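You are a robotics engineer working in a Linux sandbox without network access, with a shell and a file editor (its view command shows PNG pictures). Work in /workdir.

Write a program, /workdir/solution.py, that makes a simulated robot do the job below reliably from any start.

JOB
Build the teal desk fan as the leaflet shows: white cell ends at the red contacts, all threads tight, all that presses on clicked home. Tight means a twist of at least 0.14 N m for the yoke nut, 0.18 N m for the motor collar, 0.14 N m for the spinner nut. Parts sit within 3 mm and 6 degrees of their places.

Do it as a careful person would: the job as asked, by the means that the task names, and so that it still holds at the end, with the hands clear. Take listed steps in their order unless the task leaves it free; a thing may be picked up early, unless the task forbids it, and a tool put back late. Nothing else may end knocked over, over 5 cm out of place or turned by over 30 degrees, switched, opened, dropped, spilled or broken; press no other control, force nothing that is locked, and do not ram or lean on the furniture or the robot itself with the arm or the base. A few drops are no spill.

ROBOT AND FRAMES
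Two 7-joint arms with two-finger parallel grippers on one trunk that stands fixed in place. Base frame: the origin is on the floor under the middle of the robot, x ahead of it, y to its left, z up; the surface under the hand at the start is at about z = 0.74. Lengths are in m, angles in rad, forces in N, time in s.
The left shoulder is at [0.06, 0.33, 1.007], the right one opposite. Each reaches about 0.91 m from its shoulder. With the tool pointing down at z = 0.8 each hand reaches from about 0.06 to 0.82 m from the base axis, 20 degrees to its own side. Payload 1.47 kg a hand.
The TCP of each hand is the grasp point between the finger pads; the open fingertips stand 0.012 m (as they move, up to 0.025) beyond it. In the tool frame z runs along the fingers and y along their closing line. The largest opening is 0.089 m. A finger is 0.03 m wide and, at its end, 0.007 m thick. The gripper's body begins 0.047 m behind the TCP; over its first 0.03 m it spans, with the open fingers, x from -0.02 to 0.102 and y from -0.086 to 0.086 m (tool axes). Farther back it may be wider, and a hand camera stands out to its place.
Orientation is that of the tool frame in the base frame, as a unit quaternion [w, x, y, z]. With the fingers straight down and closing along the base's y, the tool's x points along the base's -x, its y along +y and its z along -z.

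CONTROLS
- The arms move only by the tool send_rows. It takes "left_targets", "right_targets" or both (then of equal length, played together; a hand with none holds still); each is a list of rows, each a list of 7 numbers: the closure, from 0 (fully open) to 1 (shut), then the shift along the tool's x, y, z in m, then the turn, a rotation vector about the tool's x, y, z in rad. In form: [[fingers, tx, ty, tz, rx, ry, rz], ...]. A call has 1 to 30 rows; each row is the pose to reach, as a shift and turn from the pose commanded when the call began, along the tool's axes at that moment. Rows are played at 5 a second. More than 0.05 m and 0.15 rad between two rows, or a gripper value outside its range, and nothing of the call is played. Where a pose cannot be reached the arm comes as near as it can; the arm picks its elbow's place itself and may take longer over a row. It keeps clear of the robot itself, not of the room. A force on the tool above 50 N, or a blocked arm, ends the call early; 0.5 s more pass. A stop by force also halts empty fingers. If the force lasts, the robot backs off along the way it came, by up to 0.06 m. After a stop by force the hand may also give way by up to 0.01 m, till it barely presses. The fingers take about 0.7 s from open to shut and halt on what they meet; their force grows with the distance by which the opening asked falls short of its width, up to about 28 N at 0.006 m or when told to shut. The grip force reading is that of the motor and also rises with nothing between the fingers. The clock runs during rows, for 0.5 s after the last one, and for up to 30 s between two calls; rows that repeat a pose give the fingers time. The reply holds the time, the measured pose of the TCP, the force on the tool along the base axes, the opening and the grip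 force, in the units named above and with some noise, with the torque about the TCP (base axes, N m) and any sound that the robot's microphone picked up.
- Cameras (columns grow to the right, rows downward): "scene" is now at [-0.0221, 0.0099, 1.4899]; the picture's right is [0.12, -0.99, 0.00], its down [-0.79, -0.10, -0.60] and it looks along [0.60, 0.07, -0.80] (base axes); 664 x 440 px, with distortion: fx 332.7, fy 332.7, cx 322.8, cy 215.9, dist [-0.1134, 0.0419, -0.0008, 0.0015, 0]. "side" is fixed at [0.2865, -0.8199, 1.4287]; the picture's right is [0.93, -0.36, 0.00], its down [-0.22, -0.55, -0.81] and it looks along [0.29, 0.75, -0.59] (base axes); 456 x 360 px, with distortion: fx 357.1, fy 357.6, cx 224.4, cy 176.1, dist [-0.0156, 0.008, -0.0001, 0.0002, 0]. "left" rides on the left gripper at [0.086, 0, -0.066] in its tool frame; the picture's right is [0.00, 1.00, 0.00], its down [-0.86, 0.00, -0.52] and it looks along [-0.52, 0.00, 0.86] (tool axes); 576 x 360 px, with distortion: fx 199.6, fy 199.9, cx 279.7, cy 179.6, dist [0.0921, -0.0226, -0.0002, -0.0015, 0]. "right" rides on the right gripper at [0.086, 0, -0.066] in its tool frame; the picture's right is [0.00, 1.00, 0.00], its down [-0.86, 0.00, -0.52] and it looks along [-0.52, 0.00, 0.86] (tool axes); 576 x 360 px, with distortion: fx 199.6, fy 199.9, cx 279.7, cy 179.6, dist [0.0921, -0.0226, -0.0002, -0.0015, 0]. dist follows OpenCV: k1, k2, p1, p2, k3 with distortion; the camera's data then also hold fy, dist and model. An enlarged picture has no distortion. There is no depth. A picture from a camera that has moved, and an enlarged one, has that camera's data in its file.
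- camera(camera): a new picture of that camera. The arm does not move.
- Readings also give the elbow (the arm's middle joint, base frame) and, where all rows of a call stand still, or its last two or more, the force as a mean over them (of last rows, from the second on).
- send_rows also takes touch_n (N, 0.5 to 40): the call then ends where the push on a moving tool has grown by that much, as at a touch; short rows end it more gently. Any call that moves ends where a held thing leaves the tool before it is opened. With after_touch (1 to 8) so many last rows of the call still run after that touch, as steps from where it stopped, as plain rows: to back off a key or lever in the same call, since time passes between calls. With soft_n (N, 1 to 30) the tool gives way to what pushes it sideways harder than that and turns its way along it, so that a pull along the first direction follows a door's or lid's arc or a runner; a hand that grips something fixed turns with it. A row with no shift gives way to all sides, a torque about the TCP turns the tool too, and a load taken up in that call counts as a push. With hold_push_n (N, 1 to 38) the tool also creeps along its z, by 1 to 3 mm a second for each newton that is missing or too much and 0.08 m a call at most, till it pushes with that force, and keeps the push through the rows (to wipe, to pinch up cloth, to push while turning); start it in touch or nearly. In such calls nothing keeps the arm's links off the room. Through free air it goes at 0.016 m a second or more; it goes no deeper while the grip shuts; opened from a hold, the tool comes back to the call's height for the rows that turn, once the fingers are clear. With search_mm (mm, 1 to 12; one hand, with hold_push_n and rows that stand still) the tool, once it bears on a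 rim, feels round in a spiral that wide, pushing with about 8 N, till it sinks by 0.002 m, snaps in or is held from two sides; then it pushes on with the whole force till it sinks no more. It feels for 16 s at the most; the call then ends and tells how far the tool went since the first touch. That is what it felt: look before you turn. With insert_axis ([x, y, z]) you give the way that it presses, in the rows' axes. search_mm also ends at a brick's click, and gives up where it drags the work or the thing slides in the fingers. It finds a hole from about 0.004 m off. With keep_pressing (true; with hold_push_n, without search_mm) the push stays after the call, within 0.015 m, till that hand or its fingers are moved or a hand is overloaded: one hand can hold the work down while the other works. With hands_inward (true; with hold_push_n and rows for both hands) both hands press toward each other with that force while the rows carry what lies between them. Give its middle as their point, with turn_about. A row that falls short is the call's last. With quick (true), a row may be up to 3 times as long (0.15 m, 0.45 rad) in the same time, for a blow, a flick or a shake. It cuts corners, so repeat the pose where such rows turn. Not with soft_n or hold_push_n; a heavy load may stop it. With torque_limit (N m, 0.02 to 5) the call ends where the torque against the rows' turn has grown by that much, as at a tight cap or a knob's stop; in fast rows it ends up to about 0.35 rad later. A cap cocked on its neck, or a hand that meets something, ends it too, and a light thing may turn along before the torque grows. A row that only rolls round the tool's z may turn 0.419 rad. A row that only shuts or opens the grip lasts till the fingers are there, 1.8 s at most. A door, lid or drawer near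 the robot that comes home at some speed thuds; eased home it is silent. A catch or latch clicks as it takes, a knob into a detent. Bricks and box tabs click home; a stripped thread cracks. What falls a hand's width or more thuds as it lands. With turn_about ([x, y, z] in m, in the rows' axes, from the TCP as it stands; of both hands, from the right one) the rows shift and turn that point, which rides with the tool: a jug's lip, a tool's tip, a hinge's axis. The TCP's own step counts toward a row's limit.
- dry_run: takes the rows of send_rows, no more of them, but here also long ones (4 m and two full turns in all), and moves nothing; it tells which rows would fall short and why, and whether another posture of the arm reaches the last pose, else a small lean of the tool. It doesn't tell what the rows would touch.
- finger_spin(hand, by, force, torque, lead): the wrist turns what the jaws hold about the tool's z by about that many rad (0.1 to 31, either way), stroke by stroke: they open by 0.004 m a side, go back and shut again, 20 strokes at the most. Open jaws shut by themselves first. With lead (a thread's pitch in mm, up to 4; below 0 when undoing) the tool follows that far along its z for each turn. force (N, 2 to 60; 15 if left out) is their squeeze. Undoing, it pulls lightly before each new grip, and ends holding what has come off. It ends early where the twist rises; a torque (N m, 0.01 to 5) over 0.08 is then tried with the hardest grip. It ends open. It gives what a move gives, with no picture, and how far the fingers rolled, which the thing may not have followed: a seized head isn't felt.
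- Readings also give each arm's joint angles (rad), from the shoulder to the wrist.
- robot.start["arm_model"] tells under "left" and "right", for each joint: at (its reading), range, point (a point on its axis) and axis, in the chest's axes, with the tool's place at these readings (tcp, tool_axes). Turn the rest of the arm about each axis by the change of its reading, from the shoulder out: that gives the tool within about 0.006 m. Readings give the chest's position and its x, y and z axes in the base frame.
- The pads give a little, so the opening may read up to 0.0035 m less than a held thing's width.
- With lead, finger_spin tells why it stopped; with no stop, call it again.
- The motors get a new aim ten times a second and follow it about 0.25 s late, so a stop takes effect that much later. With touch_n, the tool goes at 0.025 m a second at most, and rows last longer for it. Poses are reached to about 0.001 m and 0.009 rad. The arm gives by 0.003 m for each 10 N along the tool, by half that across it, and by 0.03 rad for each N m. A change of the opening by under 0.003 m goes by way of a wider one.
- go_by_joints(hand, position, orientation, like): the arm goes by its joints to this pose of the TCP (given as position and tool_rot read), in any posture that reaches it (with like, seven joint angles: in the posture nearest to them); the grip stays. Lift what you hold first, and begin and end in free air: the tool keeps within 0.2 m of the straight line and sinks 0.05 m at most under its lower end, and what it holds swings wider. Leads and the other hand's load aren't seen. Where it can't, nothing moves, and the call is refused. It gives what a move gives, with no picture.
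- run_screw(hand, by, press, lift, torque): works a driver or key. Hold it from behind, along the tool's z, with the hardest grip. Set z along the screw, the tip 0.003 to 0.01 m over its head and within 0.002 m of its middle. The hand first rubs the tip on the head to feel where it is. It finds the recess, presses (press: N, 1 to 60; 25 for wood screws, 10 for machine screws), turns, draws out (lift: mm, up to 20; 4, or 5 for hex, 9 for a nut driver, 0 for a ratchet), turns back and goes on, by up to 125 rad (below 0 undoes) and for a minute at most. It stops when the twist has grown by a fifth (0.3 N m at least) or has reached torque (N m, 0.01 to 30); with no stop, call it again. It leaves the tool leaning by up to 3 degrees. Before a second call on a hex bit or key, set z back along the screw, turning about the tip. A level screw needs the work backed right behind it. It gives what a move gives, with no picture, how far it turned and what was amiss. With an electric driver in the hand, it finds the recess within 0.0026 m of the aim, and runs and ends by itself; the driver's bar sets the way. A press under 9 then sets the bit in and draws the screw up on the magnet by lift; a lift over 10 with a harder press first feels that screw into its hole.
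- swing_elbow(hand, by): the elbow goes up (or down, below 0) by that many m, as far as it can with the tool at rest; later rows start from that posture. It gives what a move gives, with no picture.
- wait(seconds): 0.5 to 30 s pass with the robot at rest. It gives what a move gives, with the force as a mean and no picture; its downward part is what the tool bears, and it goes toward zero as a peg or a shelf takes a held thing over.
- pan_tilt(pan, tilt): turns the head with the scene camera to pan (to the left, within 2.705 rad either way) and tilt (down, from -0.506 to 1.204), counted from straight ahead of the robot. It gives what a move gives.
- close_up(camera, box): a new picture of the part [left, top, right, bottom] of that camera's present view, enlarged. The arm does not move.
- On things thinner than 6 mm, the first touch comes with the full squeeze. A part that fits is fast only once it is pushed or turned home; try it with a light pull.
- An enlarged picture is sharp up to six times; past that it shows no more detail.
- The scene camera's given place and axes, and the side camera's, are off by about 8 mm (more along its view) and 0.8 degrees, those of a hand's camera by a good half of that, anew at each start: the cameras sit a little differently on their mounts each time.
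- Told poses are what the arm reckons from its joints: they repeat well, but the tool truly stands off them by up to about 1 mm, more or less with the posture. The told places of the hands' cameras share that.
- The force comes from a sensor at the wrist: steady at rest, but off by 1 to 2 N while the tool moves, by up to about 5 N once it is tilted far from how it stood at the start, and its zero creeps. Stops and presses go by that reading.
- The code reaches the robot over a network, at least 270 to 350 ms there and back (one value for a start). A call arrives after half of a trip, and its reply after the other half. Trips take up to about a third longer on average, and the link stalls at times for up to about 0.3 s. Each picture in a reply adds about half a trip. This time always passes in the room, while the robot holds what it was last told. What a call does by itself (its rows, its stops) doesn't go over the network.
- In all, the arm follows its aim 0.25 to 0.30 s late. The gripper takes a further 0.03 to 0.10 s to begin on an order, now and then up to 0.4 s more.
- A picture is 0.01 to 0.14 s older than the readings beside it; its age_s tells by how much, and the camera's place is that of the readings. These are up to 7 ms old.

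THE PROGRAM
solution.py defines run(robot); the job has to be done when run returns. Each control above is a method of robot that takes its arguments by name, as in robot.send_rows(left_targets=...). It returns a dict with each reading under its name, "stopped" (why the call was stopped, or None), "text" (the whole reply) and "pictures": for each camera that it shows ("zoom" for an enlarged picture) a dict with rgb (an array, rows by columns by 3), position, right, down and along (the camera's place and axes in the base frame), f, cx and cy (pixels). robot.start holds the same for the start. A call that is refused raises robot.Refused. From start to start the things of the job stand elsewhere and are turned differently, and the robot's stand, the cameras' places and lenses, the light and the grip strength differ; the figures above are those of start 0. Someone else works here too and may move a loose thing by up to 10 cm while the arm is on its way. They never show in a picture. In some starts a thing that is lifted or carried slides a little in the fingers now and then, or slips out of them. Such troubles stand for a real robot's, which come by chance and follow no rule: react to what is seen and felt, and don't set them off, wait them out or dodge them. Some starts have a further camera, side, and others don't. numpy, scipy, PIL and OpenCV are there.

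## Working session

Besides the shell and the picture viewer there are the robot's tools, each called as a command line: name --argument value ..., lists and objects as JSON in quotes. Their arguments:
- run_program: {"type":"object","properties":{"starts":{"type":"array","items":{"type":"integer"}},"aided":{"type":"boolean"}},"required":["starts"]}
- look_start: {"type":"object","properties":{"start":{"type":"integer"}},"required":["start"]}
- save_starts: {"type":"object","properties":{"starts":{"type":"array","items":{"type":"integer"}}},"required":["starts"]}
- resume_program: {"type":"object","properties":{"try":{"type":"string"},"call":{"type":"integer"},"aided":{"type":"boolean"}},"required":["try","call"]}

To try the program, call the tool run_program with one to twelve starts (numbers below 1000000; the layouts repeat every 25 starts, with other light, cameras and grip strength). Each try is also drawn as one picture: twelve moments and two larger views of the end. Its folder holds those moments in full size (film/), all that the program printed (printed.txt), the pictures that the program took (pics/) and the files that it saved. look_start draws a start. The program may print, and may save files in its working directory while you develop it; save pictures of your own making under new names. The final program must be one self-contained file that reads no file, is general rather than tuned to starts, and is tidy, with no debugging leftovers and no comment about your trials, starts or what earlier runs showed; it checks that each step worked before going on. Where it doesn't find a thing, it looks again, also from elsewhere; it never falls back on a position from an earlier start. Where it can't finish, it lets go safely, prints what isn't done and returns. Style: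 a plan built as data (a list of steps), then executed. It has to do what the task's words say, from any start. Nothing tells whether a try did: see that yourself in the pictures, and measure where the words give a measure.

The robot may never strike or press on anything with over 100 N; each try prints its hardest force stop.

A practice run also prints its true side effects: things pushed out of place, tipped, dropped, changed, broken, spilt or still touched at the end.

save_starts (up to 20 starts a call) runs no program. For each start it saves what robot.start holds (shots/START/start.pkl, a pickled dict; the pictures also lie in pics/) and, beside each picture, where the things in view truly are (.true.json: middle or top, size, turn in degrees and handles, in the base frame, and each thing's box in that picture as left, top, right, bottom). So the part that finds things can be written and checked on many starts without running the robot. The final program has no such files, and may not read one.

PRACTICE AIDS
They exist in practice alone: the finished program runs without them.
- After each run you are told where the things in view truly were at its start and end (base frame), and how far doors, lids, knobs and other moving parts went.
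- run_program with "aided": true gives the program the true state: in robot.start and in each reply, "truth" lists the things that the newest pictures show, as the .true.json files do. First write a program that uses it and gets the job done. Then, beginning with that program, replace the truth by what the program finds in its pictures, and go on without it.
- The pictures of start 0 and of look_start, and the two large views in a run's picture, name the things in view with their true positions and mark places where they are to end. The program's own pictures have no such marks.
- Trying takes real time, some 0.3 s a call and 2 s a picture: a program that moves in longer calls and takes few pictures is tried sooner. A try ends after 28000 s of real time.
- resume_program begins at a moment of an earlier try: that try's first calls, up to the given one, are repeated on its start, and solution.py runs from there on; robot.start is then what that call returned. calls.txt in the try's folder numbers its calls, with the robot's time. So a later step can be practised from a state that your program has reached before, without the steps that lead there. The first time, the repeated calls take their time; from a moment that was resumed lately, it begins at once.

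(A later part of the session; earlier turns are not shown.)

View /workdir/v/ends.png

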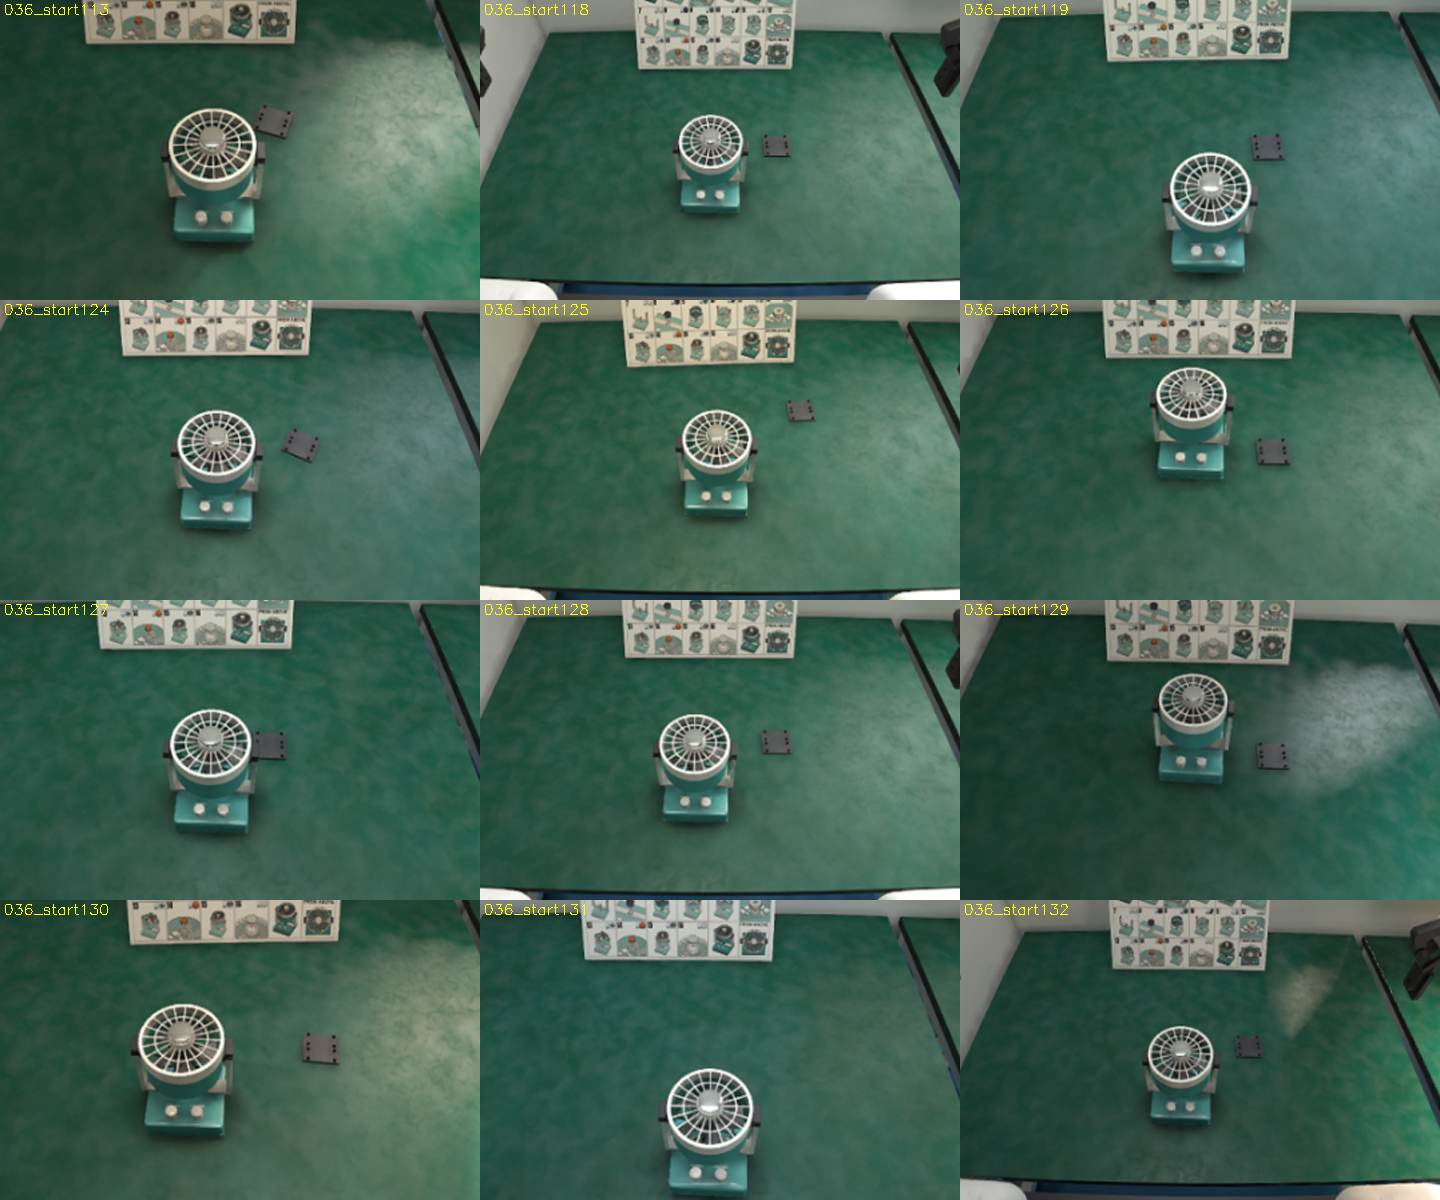

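```bash
cd /workdir/runs; for s in 119 124 131; do echo == $s; awk '/=== STEP 11/{p=1} /=== STEP 12/{p=0} p' 036_start$s/log.txt | grep -E "shut|held|locate|lower|NOT HOME|TROUBLE|after|height" | cut -c1-170 | head -48; done
```

```text
== 119
[259 428s] shut yoke 7.90 8.00 [ 0.1  0.  -0.2] None 
[264 435s] held yoke firm 0.69 0.70 0.69 [ 0.33  0.74 -0.17  3.23 -6.18 -4.06] #67
[274 453s] shut yoke 7.90 8.00 [ 0.   0.1 -0.3] None 
[277 456s] held yoke SUNK 0.68 0.81 0.87 [ 1.35  0.73 -3.91  2.09  0.81  2.85] #70
[278 456s] locate shell 0.52 0.65 [-0.22 -0.07  0.    0.    0.    4.55] 1.31 #71
[280 463s] lower [0.08 0.24 3.32] [-0.4 -0.6  1.7] [] None 
[282 465s] height 3.22 
[282 465s] NOT HOME 3.22 [] 
[285 467s] held yoke firm 0.84 0.86 0.87 [ 0.54  0.06 -0.13  0.92 -3.65 -1.67] #72
[286 467s] locate shell 0.54 0.65 [ 0.21 -0.04  0.    0.    0.    0.29] 1.29 #73
[288 474s] lower [0.71 0.05 5.96] [ 0.7  0.  -0.6] [] stopped in row 14 (right hand): the force on the tool changed by as much as was asked; the commanded pose now lies o
[294 480s] height 3.36 
[294 480s] NOT HOME 3.36 [] 
[297 482s] held yoke firm 0.82 0.85 0.86 [ 0.37 -0.02  0.06  0.55 -1.71 -1.15] #74
[298 482s] locate shell 0.55 0.62 [ -0.85  -3.2    0.     0.     0.   -16.6 ] 1.65 #75
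[300 489s] lower [0.77 0.07 7.59] [ 0.6 -0.1 -0.1] [] stopped in row 13 (right hand): the force on the tool changed by as much as was asked; the commanded pose now lies o
[303 492s] height 7.19 
[303 492s] NOT HOME 7.19 [] 
[306 494s] held yoke firm 0.86 0.87 0.88 [-0.06 -0.05  0.55  1.55 -4.94  0.02] #76
[307 494s] locate shell 0.52 0.67 [-0.28 -0.05  0.    0.    0.    1.62] 1.62 #77
[309 501s] lower [ 0.63 -0.15  7.16] [ 0.8 -0.1  0.3] [] stopped in row 14 (right hand): the force on the tool changed by as much as was asked; the commanded pose now lie
[312 504s] height 6.66 
[312 504s] NOT HOME 6.66 [] 
[315 506s] held yoke firm 0.86 0.86 0.87 [-0.1   0.03  0.25  0.93  0.05  1.  ] #78
[316 506s] locate shell 0.54 0.65 [-0.22 -0.35  0.    0.    0.   -0.04] 1.58 #79
[318 512s] lower [0.29 0.4  6.69] [ 0.  -0.6 -0.3] [] stopped in row 13 (right hand): the force on the tool changed by as much as was asked; the commanded pose now lies o
[321 516s] height 6.19 
[321 516s] NOT HOME 6.19 [] 
[324 520s] held yoke firm 0.88 0.88 0.88 [-0.24 -0.01  0.16  0.65  0.58  0.6 ] #80
[325 520s] locate shell 0.54 0.66 [-0.19  0.07  0.    0.    0.    0.1 ] 1.50 #81
[327 526s] lower [ 0.16 -0.26  6.12] [ 0.  -0.2 -0.2] [] stopped in row 13 (right hand): the force on the tool changed by as much as was asked; the commanded pose now lie
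[330 529s] height 5.72 
[330 529s] NOT HOME 5.72 [] 
[333 531s] held yoke firm 0.87 0.87 0.85 [0.01 0.03 0.04 0.45 0.73 0.01] #82
[334 531s] locate shell 0.54 0.68 [1.69 2.13 0.   0.   0.   6.22] 1.30 #83
[336 538s] lower [-0.01  0.35  2.39] [0.1 0.  1. ] [] None 
[338 540s] height 2.29 
[342 544s] locate yoke 0.73 0.95 [-0.3  -0.22  0.    0.    0.   -9.22] 0.79 #84
[342 544s] after yoke [-0.3  13.78 27.3   0.    0.   -9.22] [] 
== 124
[320 540s] shut yoke 8.00 8.00 [-0.4  0.1  0.1] None 
[323 544s] held yoke firm 0.81 0.81 0.85 [  1.18   1.2   -0.95   2.26 -10.98  -1.63] #77
[333 564s] shut yoke 8.00 8.00 [-0.4  0.4  0.3] None 
[336 568s] held yoke firm 0.83 0.82 0.88 [  1.34   1.02  -1.44   2.54 -10.04  -0.37] #80
[337 568s] locate shell 0.58 0.64 [ -2.51  -2.77   0.     0.     0.   -10.3 ] 1.63 #81
[339 576s] lower [ 0.7  -0.58  5.06] [-0.1  0.   0.1] [] stopped in row 14 (right hand): the force on the tool changed by as much as was asked; the commanded pose now lie
[342 580s] height 4.76 
[342 580s] NOT HOME 4.76 [] 
[345 583s] held yoke firm 0.87 0.87 0.88 [ 0.57  0.21 -0.4   1.09 -2.88 -1.03] #82
[346 583s] locate shell 0.57 0.67 [ 0.11  0.42  0.    0.    0.   -0.99] 1.56 #83
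[348 589s] lower [ 0.58 -0.11  6.88] [-0.2  0.3  0.6] [] stopped in row 13 (right hand): the force on the tool changed by as much as was asked; the commanded pose now lie
[352 594s] height 5.68 
[352 594s] NOT HOME 5.68 [] 
[355 596s] held yoke firm 0.87 0.87 0.87 [ 0.23  0.01 -0.2   0.76 -0.93 -0.48] #84
[356 596s] locate shell 0.54 0.66 [-0.09  0.01  0.    0.    0.   -0.8 ] 1.71 #85
[358 603s] lower [ 0.47 -0.28  6.05] [-0.2 -0.4  0.1] [] stopped in row 14 (right hand): the force on the tool changed by as much as was asked; the commanded pose now lie
[361 607s] height 5.55 
[361 607s] NOT HOME 5.55 [] 
[364 609s] held yoke firm 0.88 0.88 0.88 [-0.01  0.01  0.07  0.29 -0.01 -0.31] #86
[365 609s] locate shell 0.54 0.67 [-0.32 -0.27  0.    0.    0.    0.49] 1.63 #87
[367 616s] lower [ 0.59 -0.55  6.  ] [ 0.  -0.3  0.2] [] stopped in row 14 (right hand): the force on the tool changed by as much as was asked; the commanded pose now lie
[370 620s] height 5.70 
[370 620s] NOT HOME 5.70 [] 
[373 622s] held yoke firm 0.88 0.88 0.88 [-0.03  0.01  0.03  0.12  0.27  0.42] #88
[374 622s] locate shell 0.55 0.67 [-0.35 -0.01  0.    0.    0.   -0.15] 1.58 #89
[376 628s] lower [0.17 0.38 6.69] [-0.1  0.2  0.6] [] stopped in row 13 (right hand): the force on the tool changed by as much as was asked; the commanded pose now lies o
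[379 632s] height 6.29 
[379 632s] NOT HOME 6.29 [] 
[382 634s] held yoke firm 0.86 0.86 0.86 [ 0.03 -0.05 -0.09  0.4  -0.05 -0.6 ] #90
[383 634s] locate shell 0.55 0.65 [-0.13  0.02  0.    0.    0.   -0.49] 1.64 #91
[385 641s] lower [ 0.82 -0.03  6.9 ] [-0.4  0.5  0.8] [] stopped in row 14 (right hand): the force on the tool changed by as much as was asked; the commanded pose now lie
[388 645s] height 6.50 
[388 645s] NOT HOME 6.50 [] 
[391 647s] held yoke firm 0.86 0.87 0.87 [-0.05  0.02  0.06  0.13  0.46  0.78] #92
[392 647s] locate shell 0.53 0.68 [-0.08  0.06  0.    0.    0.    1.09] 1.67 #93
[394 654s] lower [-0.   -0.1   7.41] [-0.2  0.4  0.2] [] stopped in row 13 (right hand): the force on the tool changed by as much as was asked; the commanded pose now lie
[397 657s] height 7.01 
[397 657s] NOT HOME 7.01 [] 
[398 658s] TROUBLE the yoke does not go home  
[401 664s] held yoke firm 0.87 0.87 0.87 [ 0.02  0.01 -0.04 -0.16 -1.36  0.8 ] #94
[413 688s] shut yoke 8.00 8.00 [-0.2  0.1  0.5] None 
[416 692s] held yoke firm 0.84 0.81 0.87 [ 1.73  0.9  -1.15  1.96 -8.99 -3.68] #99
[417 692s] locate shell 0.54 0.66 [ 0.11  0.15  0.    0.    0.   -0.08] 1.64 #100
[419 699s] lower [ 0.26 -0.26  5.07] [ 0.  -0.5 -0.1] [] stopped in row 15 (right hand): the force on the tool changed by as much as was asked; the commanded pose now lie
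[422 702s] height 4.57 
[422 702s] NOT HOME 4.57 [] 
[425 705s] held yoke firm 0.88 0.88 0.87 [ 0.55  0.16 -0.41  0.69 -3.26 -1.65] #101
[426 705s] locate shell 0.55 0.67 [-0.17  0.15  0.    0.    0.   -0.29] 1.60 #102
== 131
[279 463s] shut yoke 8.00 8.00 [-0.1  0.3  0.4] None 
[282 467s] held yoke firm 0.74 0.79 0.81 [  1.73   0.65   1.47  -1.49   5.84 -12.17] #73
[283 467s] locate shell 0.58 0.63 [-0.27  0.39  0.    0.    0.   -0.9 ] 1.39 #74
[285 474s] lower [ 0.13 -0.33  4.42] [0.  0.3 0.5] [] stopped in row 15 (right hand): the force on the tool changed by as much as was asked; the commanded pose now lies o
[287 476s] height 4.32 
[287 476s] NOT HOME 4.32 [] 
[290 478s] held yoke firm 0.76 0.78 0.82 [-0.28 -0.08  0.45 -0.12  1.93  1.13] #75
[291 478s] locate shell 0.55 0.65 [ 0.06  0.18  0.    0.    0.   -0.23] 1.27 #76
[293 485s] lower [ 0.55 -0.29  6.97] [ 0.4 -0.1  0.4] [] stopped in row 14 (right hand): the force on the tool changed by as much as was asked; the commanded pose now lie
[299 492s] height 4.07 
[299 492s] NOT HOME 4.07 [] 
[302 494s] held yoke firm 0.78 0.78 0.80 [-0.19 -0.02  0.18  0.19  1.3   1.06] #77
[303 494s] locate shell 0.54 0.65 [ 0.05 -1.06  0.    0.    0.   -1.72] 1.27 #78
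[305 500s] lower [ 0.72 -0.01  7.39] [0.3 0.  0.5] [] stopped in row 13 (right hand): the force on the tool changed by as much as was asked; the commanded pose now lies o
[308 504s] height 6.89 
[308 504s] NOT HOME 6.89 [] 
[311 506s] held yoke firm 0.77 0.77 0.81 [-0.05 -0.06  0.05  0.71  0.73 -1.18] #79
[312 506s] locate shell 0.55 0.65 [-0.02  0.08  0.    0.    0.   -0.76] 1.31 #80
[314 513s] lower [-0.06 -0.05  6.26] [-0.6 -0.1 -0.6] [] stopped in row 13 (right hand): the force on the tool changed by as much as was asked; the commanded pose now lie
[321 520s] height 3.86 
[321 520s] NOT HOME 3.86 [] 
[324 523s] held yoke firm 0.77 0.78 0.81 [-0.16  0.08  0.2   0.2   1.31 -0.09] #81
[325 523s] locate shell 0.57 0.65 [ 0.22 -0.13  0.    0.    0.   -1.13] 1.29 #82
[327 529s] lower [0.77 0.17 7.33] [ 0.5 -0.2  0.7] [] stopped in row 14 (right hand): the force on the tool changed by as much as was asked; the commanded pose now lies o
[329 531s] height 6.93 
[329 531s] NOT HOME 6.93 [] 
[332 534s] held yoke firm 0.79 0.79 0.81 [-0.01 -0.01 -0.04  0.72  0.    1.18] #83
[333 534s] locate shell 0.50 0.65 [ 0.12 -0.29  0.    0.    0.    0.23] 1.26 #84
[335 541s] lower [0.15 0.11 3.6 ] [0.1 0.6 0.7] [] stopped in row 15 (right hand): the force on the tool changed by as much as was asked; the commanded pose now lies on t
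[337 543s] height 3.50 
[337 543s] NOT HOME 3.50 [] 
[340 546s] held yoke firm 0.79 0.79 0.82 [-0.07  0.    0.08  0.62  0.46  0.02] #85
[341 546s] locate shell 0.51 0.64 [  0.55  -0.64   0.     0.     0.   -10.59] 1.29 #86
[343 552s] lower [-0.09 -0.62  6.32] [-0.2  0.1 -0.4] [] stopped in row 13 (right hand): the force on the tool changed by as much as was asked; the commanded pose now lie
[350 560s] height 3.72 
[350 560s] NOT HOME 3.72 [] 
[351 561s] TROUBLE the yoke does not go home  
[353 564s] held yoke firm 0.75 0.76 0.80 [ 0.04  0.07  0.38  0.07 -2.    0.79] #87
[365 589s] shut yoke 8.00 8.00 [-0.3  0.1  0.3] None 
[368 592s] held yoke firm 0.82 0.82 0.83 [ 0.23  0.52 -0.98  3.16 -8.29 -1.29] #92
[369 592s] locate shell 0.55 0.66 [0.4  0.13 0.   0.   0.   0.04] 1.31 #93
[371 600s] lower [0.06 0.1  4.28] [-0.7  0.1  0.6] [] stopped in row 15 (right hand): the force on the tool changed by as much as was asked; the commanded pose now lies o
[374 603s] height 3.78 
[374 603s] NOT HOME 3.78 [] 
[377 605s] held yoke firm 0.84 0.84 0.83 [ 0.56 -0.02 -0.4   2.32 -3.69 -1.6 ] #94
[378 605s] locate shell 0.60 0.65 [ 0.11 -0.05  0.    0.    0.    1.28] 1.27 #95
[380 612s] lower [ 0.36 -0.37  4.7 ] [-0.3 -0.5  0.4] [] stopped in row 15 (right hand): the force on the tool changed by as much as was asked; the commanded pose now lie
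[387 620s] height 1.10 
```

```bash
cd /workdir/runs; for s in 119 124 131; do echo == $s; awk '/=== STEP 11/{p=1} /=== STEP 12/{p=0} p' 036_start$s/log.txt | grep -E "press|lower|NOT HOME" | cut -c1-80 | awk '/lower/{n++} n<=2 || n>=7' | head -44; done
```

```text
== 119
[280 463s] lower [0.08 0.24 3.32] [-0.4 -0.6  1.7] [] None 
[281 464s] press 1.25 [0.08 0.24 3.22] [-0.3 -0.4  2.4] [] 
[282 465s] press 0.23 [0.28 0.34 3.22] [-0.8 -1.   4.6] [] 
[282 465s] NOT HOME 3.22 [] 
[288 474s] lower [0.71 0.05 5.96] [ 0.7  0.  -0.6] [] stopped in row 14 (right h
[289 475s] press 5.25 [0.71 0.25 6.06] [ 1.1  0.4 -0.3] [] 
[290 476s] press 4.50 [0.11 0.05 4.86] [ 2.   0.2 -0.1] [] 
[291 477s] press 3.73 [0.41 0.05 4.76] [ 1.1  0.1 -0.3] [] 
[292 478s] press 2.98 [0.41 0.25 3.46] [ 1.   0.2 -0.5] [] 
[293 479s] press 2.25 [0.61 0.25 3.36] [ 0.  -0.4  2. ] [] 
[294 480s] press 1.27 [0.41 0.35 3.36] [ 1.1 -0.9  4.2] [] 
[294 480s] NOT HOME 3.36 [] 
[336 538s] lower [-0.01  0.35  2.39] [0.1 0.  1. ] [] None 
[337 539s] press 1.31 [-0.01  0.35  2.39] [ 0.  -0.5  2.5] [] 
[338 540s] press 0.27 [0.29 0.35 2.29] [-0.5 -1.   4.3] [] 
== 124
[339 576s] lower [ 0.7  -0.58  5.06] [-0.1  0.   0.1] [] stopped in row 14 (righ
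[340 577s] press 4.31 [ 0.8  -0.18  5.36] [-0.4 -1.9  1. ] [] 
[341 578s] press 3.47 [ 0.8  -0.28  5.16] [-0.5 -1.5  2.3] [] 
[342 580s] press 2.50 [ 1.   -0.68  4.76] [-0.9 -1.9  4.5] [] 
[342 580s] NOT HOME 4.76 [] 
[348 589s] lower [ 0.58 -0.11  6.88] [-0.2  0.3  0.6] [] stopped in row 13 (righ
[349 590s] press 6.11 [ 0.68 -0.01  6.88] [-0.2  0.1  0.8] [] 
[350 592s] press 5.32 [ 0.88 -0.01  6.18] [0.4 0.2 1.4] [] 
[351 593s] press 4.47 [ 0.48 -0.31  5.88] [ 0.5 -0.2  2.8] [] 
[352 594s] press 3.48 [ 0.88 -0.31  5.68] [-0.2 -1.3  4.6] [] 
[352 594s] NOT HOME 5.68 [] 
[394 654s] lower [-0.   -0.1   7.41] [-0.2  0.4  0.2] [] stopped in row 13 (righ
[395 655s] press 6.64 [0.2  0.   7.21] [-0.7  0.   1.9] [] 
[396 656s] press 5.70 [ 0.2  -0.1   7.11] [-0.4 -0.4  2.9] [] 
[397 657s] press 4.66 [0.4  0.1  7.01] [-0.9 -1.   4.7] [] 
[397 657s] NOT HOME 7.01 [] 
[419 699s] lower [ 0.26 -0.26  5.07] [ 0.  -0.5 -0.1] [] stopped in row 15 (righ
[420 700s] press 4.31 [ 0.36 -0.16  5.17] [-0.2 -0.3 -0.1] [] 
[421 701s] press 3.56 [ 0.46 -0.36  4.87] [-0.3 -1.   2.1] [] 
[422 702s] press 2.59 [ 0.56 -0.66  4.57] [-0.5 -2.   4.2] [] 
[422 702s] NOT HOME 4.57 [] 
[428 712s] lower [0.74 0.25 6.9 ] [-0.2  0.   0.4] [] stopped in row 14 (right h
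[429 713s] press 6.17 [0.84 0.25 6.9 ] [-0.2 -0.2  0.4] [] 
[430 714s] press 5.43 [0.94 0.25 6.7 ] [-0.1 -0.2  2.1] [] 
[431 715s] press 4.52 [1.04 0.15 6.4 ] [-0.8 -1.3  4.4] [] 
[431 715s] NOT HOME 6.40 [] 
[437 725s] lower [ 0.55 -0.15  6.91] [-0.3 -0.1  0.9] [] stopped in row 14 (righ
[438 726s] press 6.11 [ 0.05 -0.15  6.71] [ 0.3 -0.3  2.3] [] 
[439 727s] press 5.17 [-0.05  0.25  6.61] [ 0.4 -0.2  2.8] [] 
[440 728s] press 4.18 [0.15 0.25 6.41] [-0.4 -1.   4.7] [] 
[440 728s] NOT HOME 6.41 [] 
[446 738s] lower [ 0.55 -0.7   5.52] [ 0.  -0.2  0.3] [] stopped in row 15 (righ
[447 739s] press 4.75 [ 0.55 -0.6   5.62] [ 0.  -0.3  0.1] [] 
[448 740s] press 4.00 [ 0.85 -0.4   5.62] [-0.8 -2.3  2.6] [] 
[449 741s] press 3.00 [ 0.75 -0.5   5.32] [-0.4 -3.4  4.7] [] 
[449 741s] NOT HOME 5.32 [] 
[455 751s] lower [1.2  0.11 5.6 ] [0.2 0.2 0.8] [] stopped in row 15 (right hand
[456 752s] press 4.80 [0.7  0.11 5.7 ] [ 0.8 -0.2  1.4] [] 
[457 753s] press 3.93 [ 0.3  -0.19  5.4 ] [ 1.5 -0.3  2.7] [] 
[458 754s] press 2.93 [ 0.5  -0.39  5.2 ] [ 0.5 -1.6  5. ] [] 
[458 754s] NOT HOME 5.20 [] 
[464 764s] lower [ 0.25 -0.9   6.43] [ 0.  -0.2  0.1] [] stopped in row 14 (righ
[465 765s] press 5.69 [ 0.25 -0.7   6.53] [-0.1 -0.2  0. ] [] 
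[466 766s] press 4.97 [ 0.45 -0.5   6.53] [-0.5 -2.   2.6] [] 
== 131
[285 474s] lower [ 0.13 -0.33  4.42] [0.  0.3 0.5] [] stopped in row 15 (right h
[286 475s] press 3.63 [ 0.23 -0.23  4.32] [-0.4 -0.4  2.6] [] 
[287 476s] press 2.64 [ 0.43 -0.13  4.32] [-0.9 -0.8  5.1] [] 
[287 476s] NOT HOME 4.32 [] 
[293 485s] lower [ 0.55 -0.29  6.97] [ 0.4 -0.1  0.4] [] stopped in row 14 (righ
[294 486s] press 6.16 [ 0.55 -0.19  6.97] [ 0.4 -0.2  0.3] [] 
[295 487s] press 5.38 [ 0.05 -0.29  6.87] [ 1.3 -1.2  2.3] [] 
[296 488s] press 4.40 [-0.05 -0.49  4.37] [ 1.5  0.1 -0.9] [] 
[297 489s] press 3.70 [ 0.25 -0.39  4.37] [ 0.5 -0.1 -0.3] [] 
[298 490s] press 2.98 [ 0.35 -0.29  4.17] [-0.2 -0.4  2.7] [] 
[299 492s] press 1.96 [ 0.45 -0.29  4.07] [-0.5 -0.5  5.2] [] 
[299 492s] NOT HOME 4.07 [] 
[343 552s] lower [-0.09 -0.62  6.32] [-0.2  0.1 -0.4] [] stopped in row 13 (righ
[344 553s] press 5.61 [ 0.11 -0.52  6.42] [-0.2  0.  -0.5] [] 
[345 554s] press 4.91 [ 0.11 -0.62  5.12] [-0.2  0.  -0.3] [] 
[346 555s] press 4.21 [ 0.21 -0.62  5.32] [-0.2  0.  -0.5] [] 
[347 556s] press 3.51 [-0.09 -0.22  3.92] [-0.1 -0.7 -0.2] [] 
[348 558s] press 2.80 [-0.09 -0.32  3.82] [-0.1 -0.4 -0.1] [] 
[349 559s] press 2.08 [ 0.01 -0.32  3.72] [-0.5 -0.9  2.5] [] 
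[350 560s] press 1.10 [ 0.01 -0.32  3.72] [-0.9 -1.3  5.2] [] 
[350 560s] NOT HOME 3.72 [] 
[371 600s] lower [0.06 0.1  4.28] [-0.7  0.1  0.6] [] stopped in row 15 (right h
[372 601s] press 3.50 [0.16 0.1  4.28] [-0.7  0.1  0.7] [] 
[373 602s] press 2.70 [ 0.16 -0.    4.08] [-0.6 -1.1  2.6] [] 
[374 603s] press 1.71 [ 0.26 -0.2   3.78] [-0.8 -1.9  4.8] [] 
[374 603s] NOT HOME 3.78 [] 
[380 612s] lower [ 0.36 -0.37  4.7 ] [-0.3 -0.5  0.4] [] stopped in row 15 (righ
[381 613s] press 3.94 [ 0.46 -0.27  4.7 ] [-0.3 -0.5  0.3] [] 
[382 614s] press 3.20 [ 0.56 -0.47  4.5 ] [-0.5 -1.5  2.4] [] 
[383 616s] press 2.25 [ 0.56 -0.27  4.4 ] [-0.4 -3.2  3.9] [] 
[384 617s] press 1.15 [ 0.36 -0.47  1.4 ] [-0.3 -1.2  0.7] [] 
[385 618s] press 0.37 [ 0.46 -0.37  1.4 ] [-0.4 -2.   0.7] [] 
[386 619s] press -0.41 [ 0.46 -0.47  1.2 ] [-0.2 -1.2  2.8] [] 
[387 620s] press -1.40 [ 0.56 -0.47  1.1 ] [-0.6 -1.8  4.9] [] 
```

```bash
cd /workdir/dev; python mont.py /workdir/v/y.png 2 0.85 ../runs/036_start119/fits/070_held_yoke.jpg ../runs/036_start131/fits/073_held_yoke.jpg ../runs/036_start124/fits/080_held_yoke.jpg ../runs/036_start124/fits/081_locate_shell.jpg; sed -n 48,54p ../src/parts.py; sed -n '/^def fit(/,/^def search/p' ../src/detect.py | head -90
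```

```text
YOKE = Shape(
    180,
    Solid(oblong(144, 26), 0, 5.6, "light", [oblong(18.8, 18.8)], side=0.3),
    *(Solid(oblong(8, 26, 76 * k), 0, 94.3, "light", top=0.2) for k in BOTH),
    *(Solid(oblong(8, 7.67, 76 * k, 9.165 * i), 94.3, 109, "light", top=0.3, foot=0) for k in BOTH for i in BOTH),
    *(Solid(oblong(8, 5.7, 76 * k, 10.15 * i), 109, 111, "light", side=0, foot=0) for k in BOTH for i in BOTH))
```

View /workdir/v/y.png

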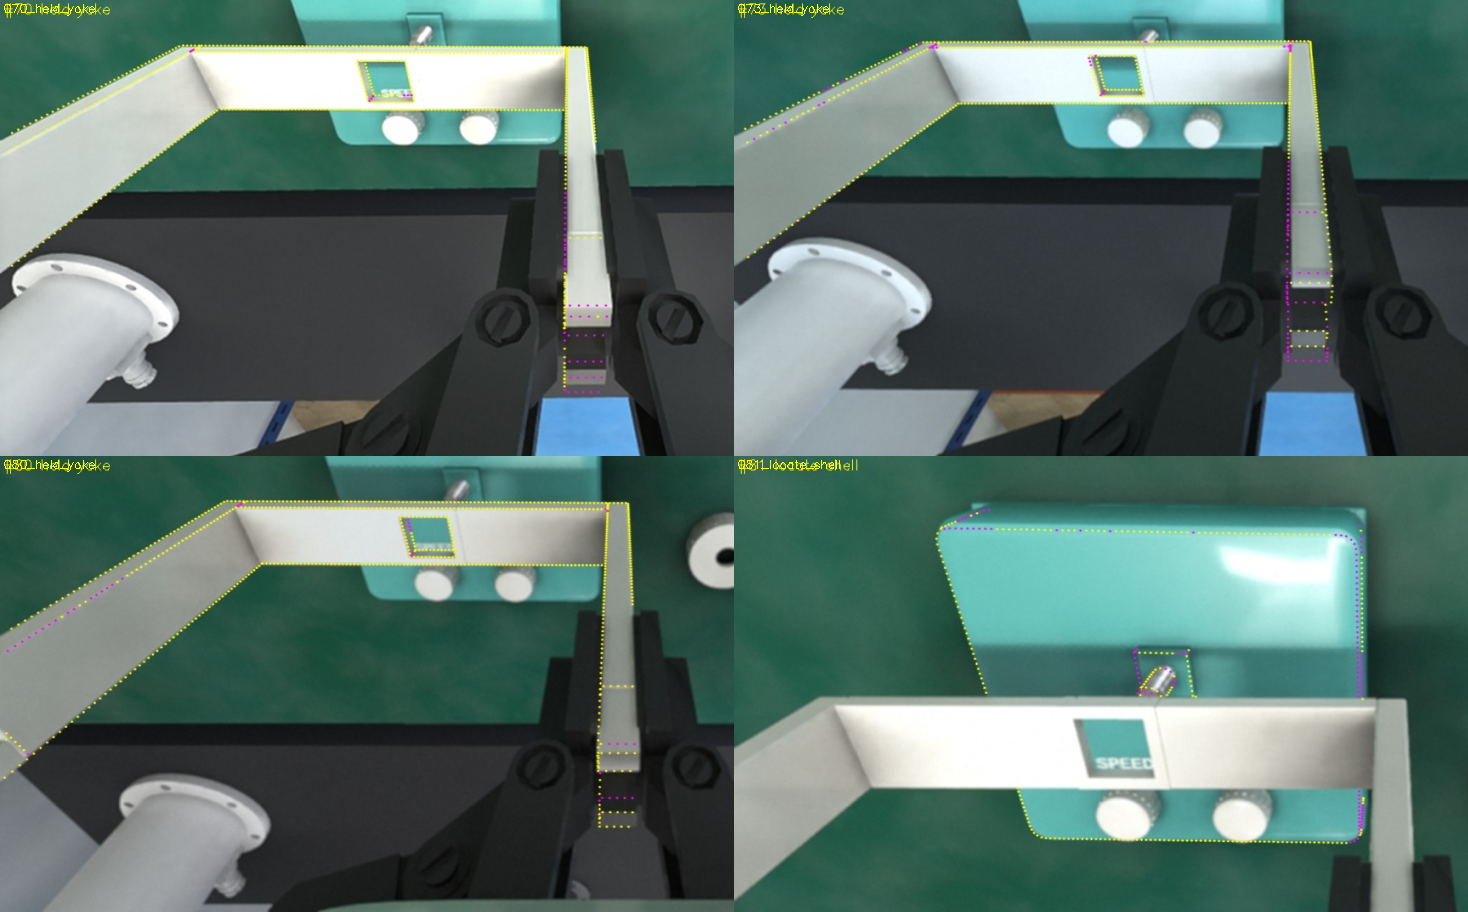

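```bash
cd /workdir/dev; sed -n '/^class Fit/,$p' ../src/picture.py | head -110; grep -n "^def \|^class " ../src/detect.py ../src/picture.py
```

```text
class Fit:
    values: np.ndarray
    doubt: np.ndarray
    agreement: float
    share: float
    views: list
    pose: np.ndarray = None
    score: float = 0.0


def adjust(shape, pictures, placing, spread, reach, start=0.0):
    """Finds the values for which placing(values), the shape's pose in each camera, fits the pictures."""
    free = np.flatnonzero(spread)
    values, stiffness = np.zeros(len(spread)) + start, 1 / np.array(spread, float)[free] ** 2
    for k, fraction in enumerate((1, 0.8, 0.6, 0.45, 0.3, 0.2, 0, 0)):
        places = placing(values)
        if k in (0, 4):
            views = [EdgeView(shape, picture, place) for picture, place in zip(pictures, places)]
        moved = [placing(values + 1e-6 * np.eye(len(spread))[j]) for j in free]
        normal, pull = np.diag(stiffness), values[free] * stiffness
        for i, view in enumerate(views):
            span = max(2.0, max(fraction * reach, 0.35 * MM) / view.grain)
            view.match(places[i], span)
            miss = view.misses(places[i])
            slopes = np.array([view.misses(other[i]) - miss for other in moved]).T / 1e-6
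            weight = 0.3 * view.weight / (miss ** 2 + (span / 3) ** 2)
            normal, pull = normal + slopes.T @ (slopes * weight[:, None]), pull + slopes.T @ (weight * miss)
        values[free] -= np.linalg.solve(normal, pull)
    doubt = np.zeros(len(spread))
    doubt[free] = np.sqrt(np.diag(np.linalg.inv(normal)))
    support = sum(view.support(place) for view, place in zip(views, placing(values)))
    agreement = support / max(sum(view.trust.sum() for view in views), 1e-6)
    return Fit(values, doubt, float(agreement), max(view.share for view in views), views)


def fit(shape, pictures, T, spread, reach, frame=None, start=0.0):
    """Fits a pose, which may shift and turn by about spread along the axes of frame."""
    frame = pose(apply(T, shape.middle)) if frame is None else frame
    rest, cameras = inv(frame) @ T, [inv(picture.camera) @ frame for picture in pictures]
    result = adjust(shape, pictures, lambda x: [camera @ nudge(x) @ rest for camera in cameras], spread, reach, start)
    result.pose = frame @ nudge(result.values) @ rest
    return result


TRIALS = np.vstack([np.zeros(6), qmc.Halton(6, seed=0).random(4000) * 2 - 1])


def fit_widely(shape, picture, T, spread, frame=None):
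    """Tries poses all over three times the spread, and fits the best of them."""
    frame = pose(apply(T, shape.middle)) if frame is None else frame
    rest, camera = inv(frame) @ T, inv(picture.camera) @ frame
    view = EdgeView(shape, picture, camera @ rest)
    sizes = np.array(spread) * (1, 1, 1, *[shape.radius] * 3)
    trials = 3 * TRIALS[:, np.argsort(np.argsort(-sizes))] * spread
    count = int(3 * norm(sizes) / view.grain / view.STEP) + 1
    steep = np.sqrt(np.minimum(view.steepness(camera @ rest, count), 12 * view.NOISE))
    steep = maximum_filter1d(steep, 1 + 2 * int(0.2 * MM / view.grain / view.STEP), axis=1)
    slopes = np.array([view.misses(camera @ nudge(1e-6 * step) @ rest) for step in np.eye(6)]) / 1e-6
    moves = trials @ slopes / view.STEP
    merits = steep[np.arange(len(steep)), np.clip(np.rint(moves).astype(int) + count, 0, 2 * count)] @ view.trust
    best = fit(shape, [picture], T, spread, 1.5 * MM, frame)
    for _ in range(4):
        k = np.argmax(merits)
        other = fit(shape, [picture], T, spread, MM, frame, trials[k])
        best = other if other.agreement > best.agreement + 0.02 else best
        merits[np.linalg.norm((trials - trials[k]) * (1, 1, 1, *[shape.radius] * 3), axis=1) < 1.5 * MM] = 0
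    return best


def on_level(shape, shift=20 * MM, turn=0.3, T=np.eye(4)):
    """The spread of a thing that rests on a level surface."""
    return (shift, shift, 0, 0, 0, turn if shape.period or abs(T[2, 2]) < 0.9 else 0)
../src/detect.py:12:def chroma(rgb):
../src/detect.py:17:def colour_cast(rgb):
../src/detect.py:24:def colour_maps(rgb, cast):
../src/detect.py:43:def edge_maps(rgb):
../src/detect.py:57:def shrinkage(tolerance, grain):
../src/detect.py:61:def clues(picture, shrink):
../src/detect.py:80:def probes(shape, eye, up, tolerance):
../src/detect.py:109:def likeness(shape, picture, T, shifts, tolerance):
../src/detect.py:131:def merit(marks):
../src/detect.py:136:def coarseness(shape):
../src/detect.py:140:def search(shape, picture, places, rest=np.eye(4), yaws=None, keep=3, tolerance=None):
../src/detect.py:169:def polish(shape, picture, T):
../src/detect.py:187:def score(shape, picture, result):
../src/detect.py:193:def hollowness(shape, picture, T):
../src/detect.py:204:def end_for_end(shape, T, eye):
../src/detect.py:211:def promising(shape, picture, places, rest=np.eye(4)):
../src/detect.py:228:def sightings(shape, picture, places, rest=np.eye(4), keep=4):
../src/detect.py:235:def attitudes(shape):
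../src/detect.py:247:def fit_freely(shape, pictures, T, reach):
../src/detect.py:255:def rating(shape, pictures, T, shifts, tolerance):
../src/detect.py:263:def home_in(shape, pictures, T, tolerance):
../src/detect.py:277:def distinct(shape, rated, apart, keep, possible):
../src/detect.py:289:def search_freely(shape, pictures, places, tolerance, possible):
../src/picture.py:7:class Picture:
../src/picture.py:59:def sample(image, pixels):
../src/picture.py:64:def mosaic(tiles):
../src/picture.py:79:class EdgeView:
../src/picture.py:129:class Fit:
../src/picture.py:139:def adjust(shape, pictures, placing, spread, reach, start=0.0):
../src/picture.py:164:def fit(shape, pictures, T, spread, reach, frame=None, start=0.0):
../src/picture.py:176:def fit_widely(shape, picture, T, spread, frame=None):
../src/picture.py:198:def on_level(shape, shift=20 * MM, turn=0.3, T=np.eye(4)):
```

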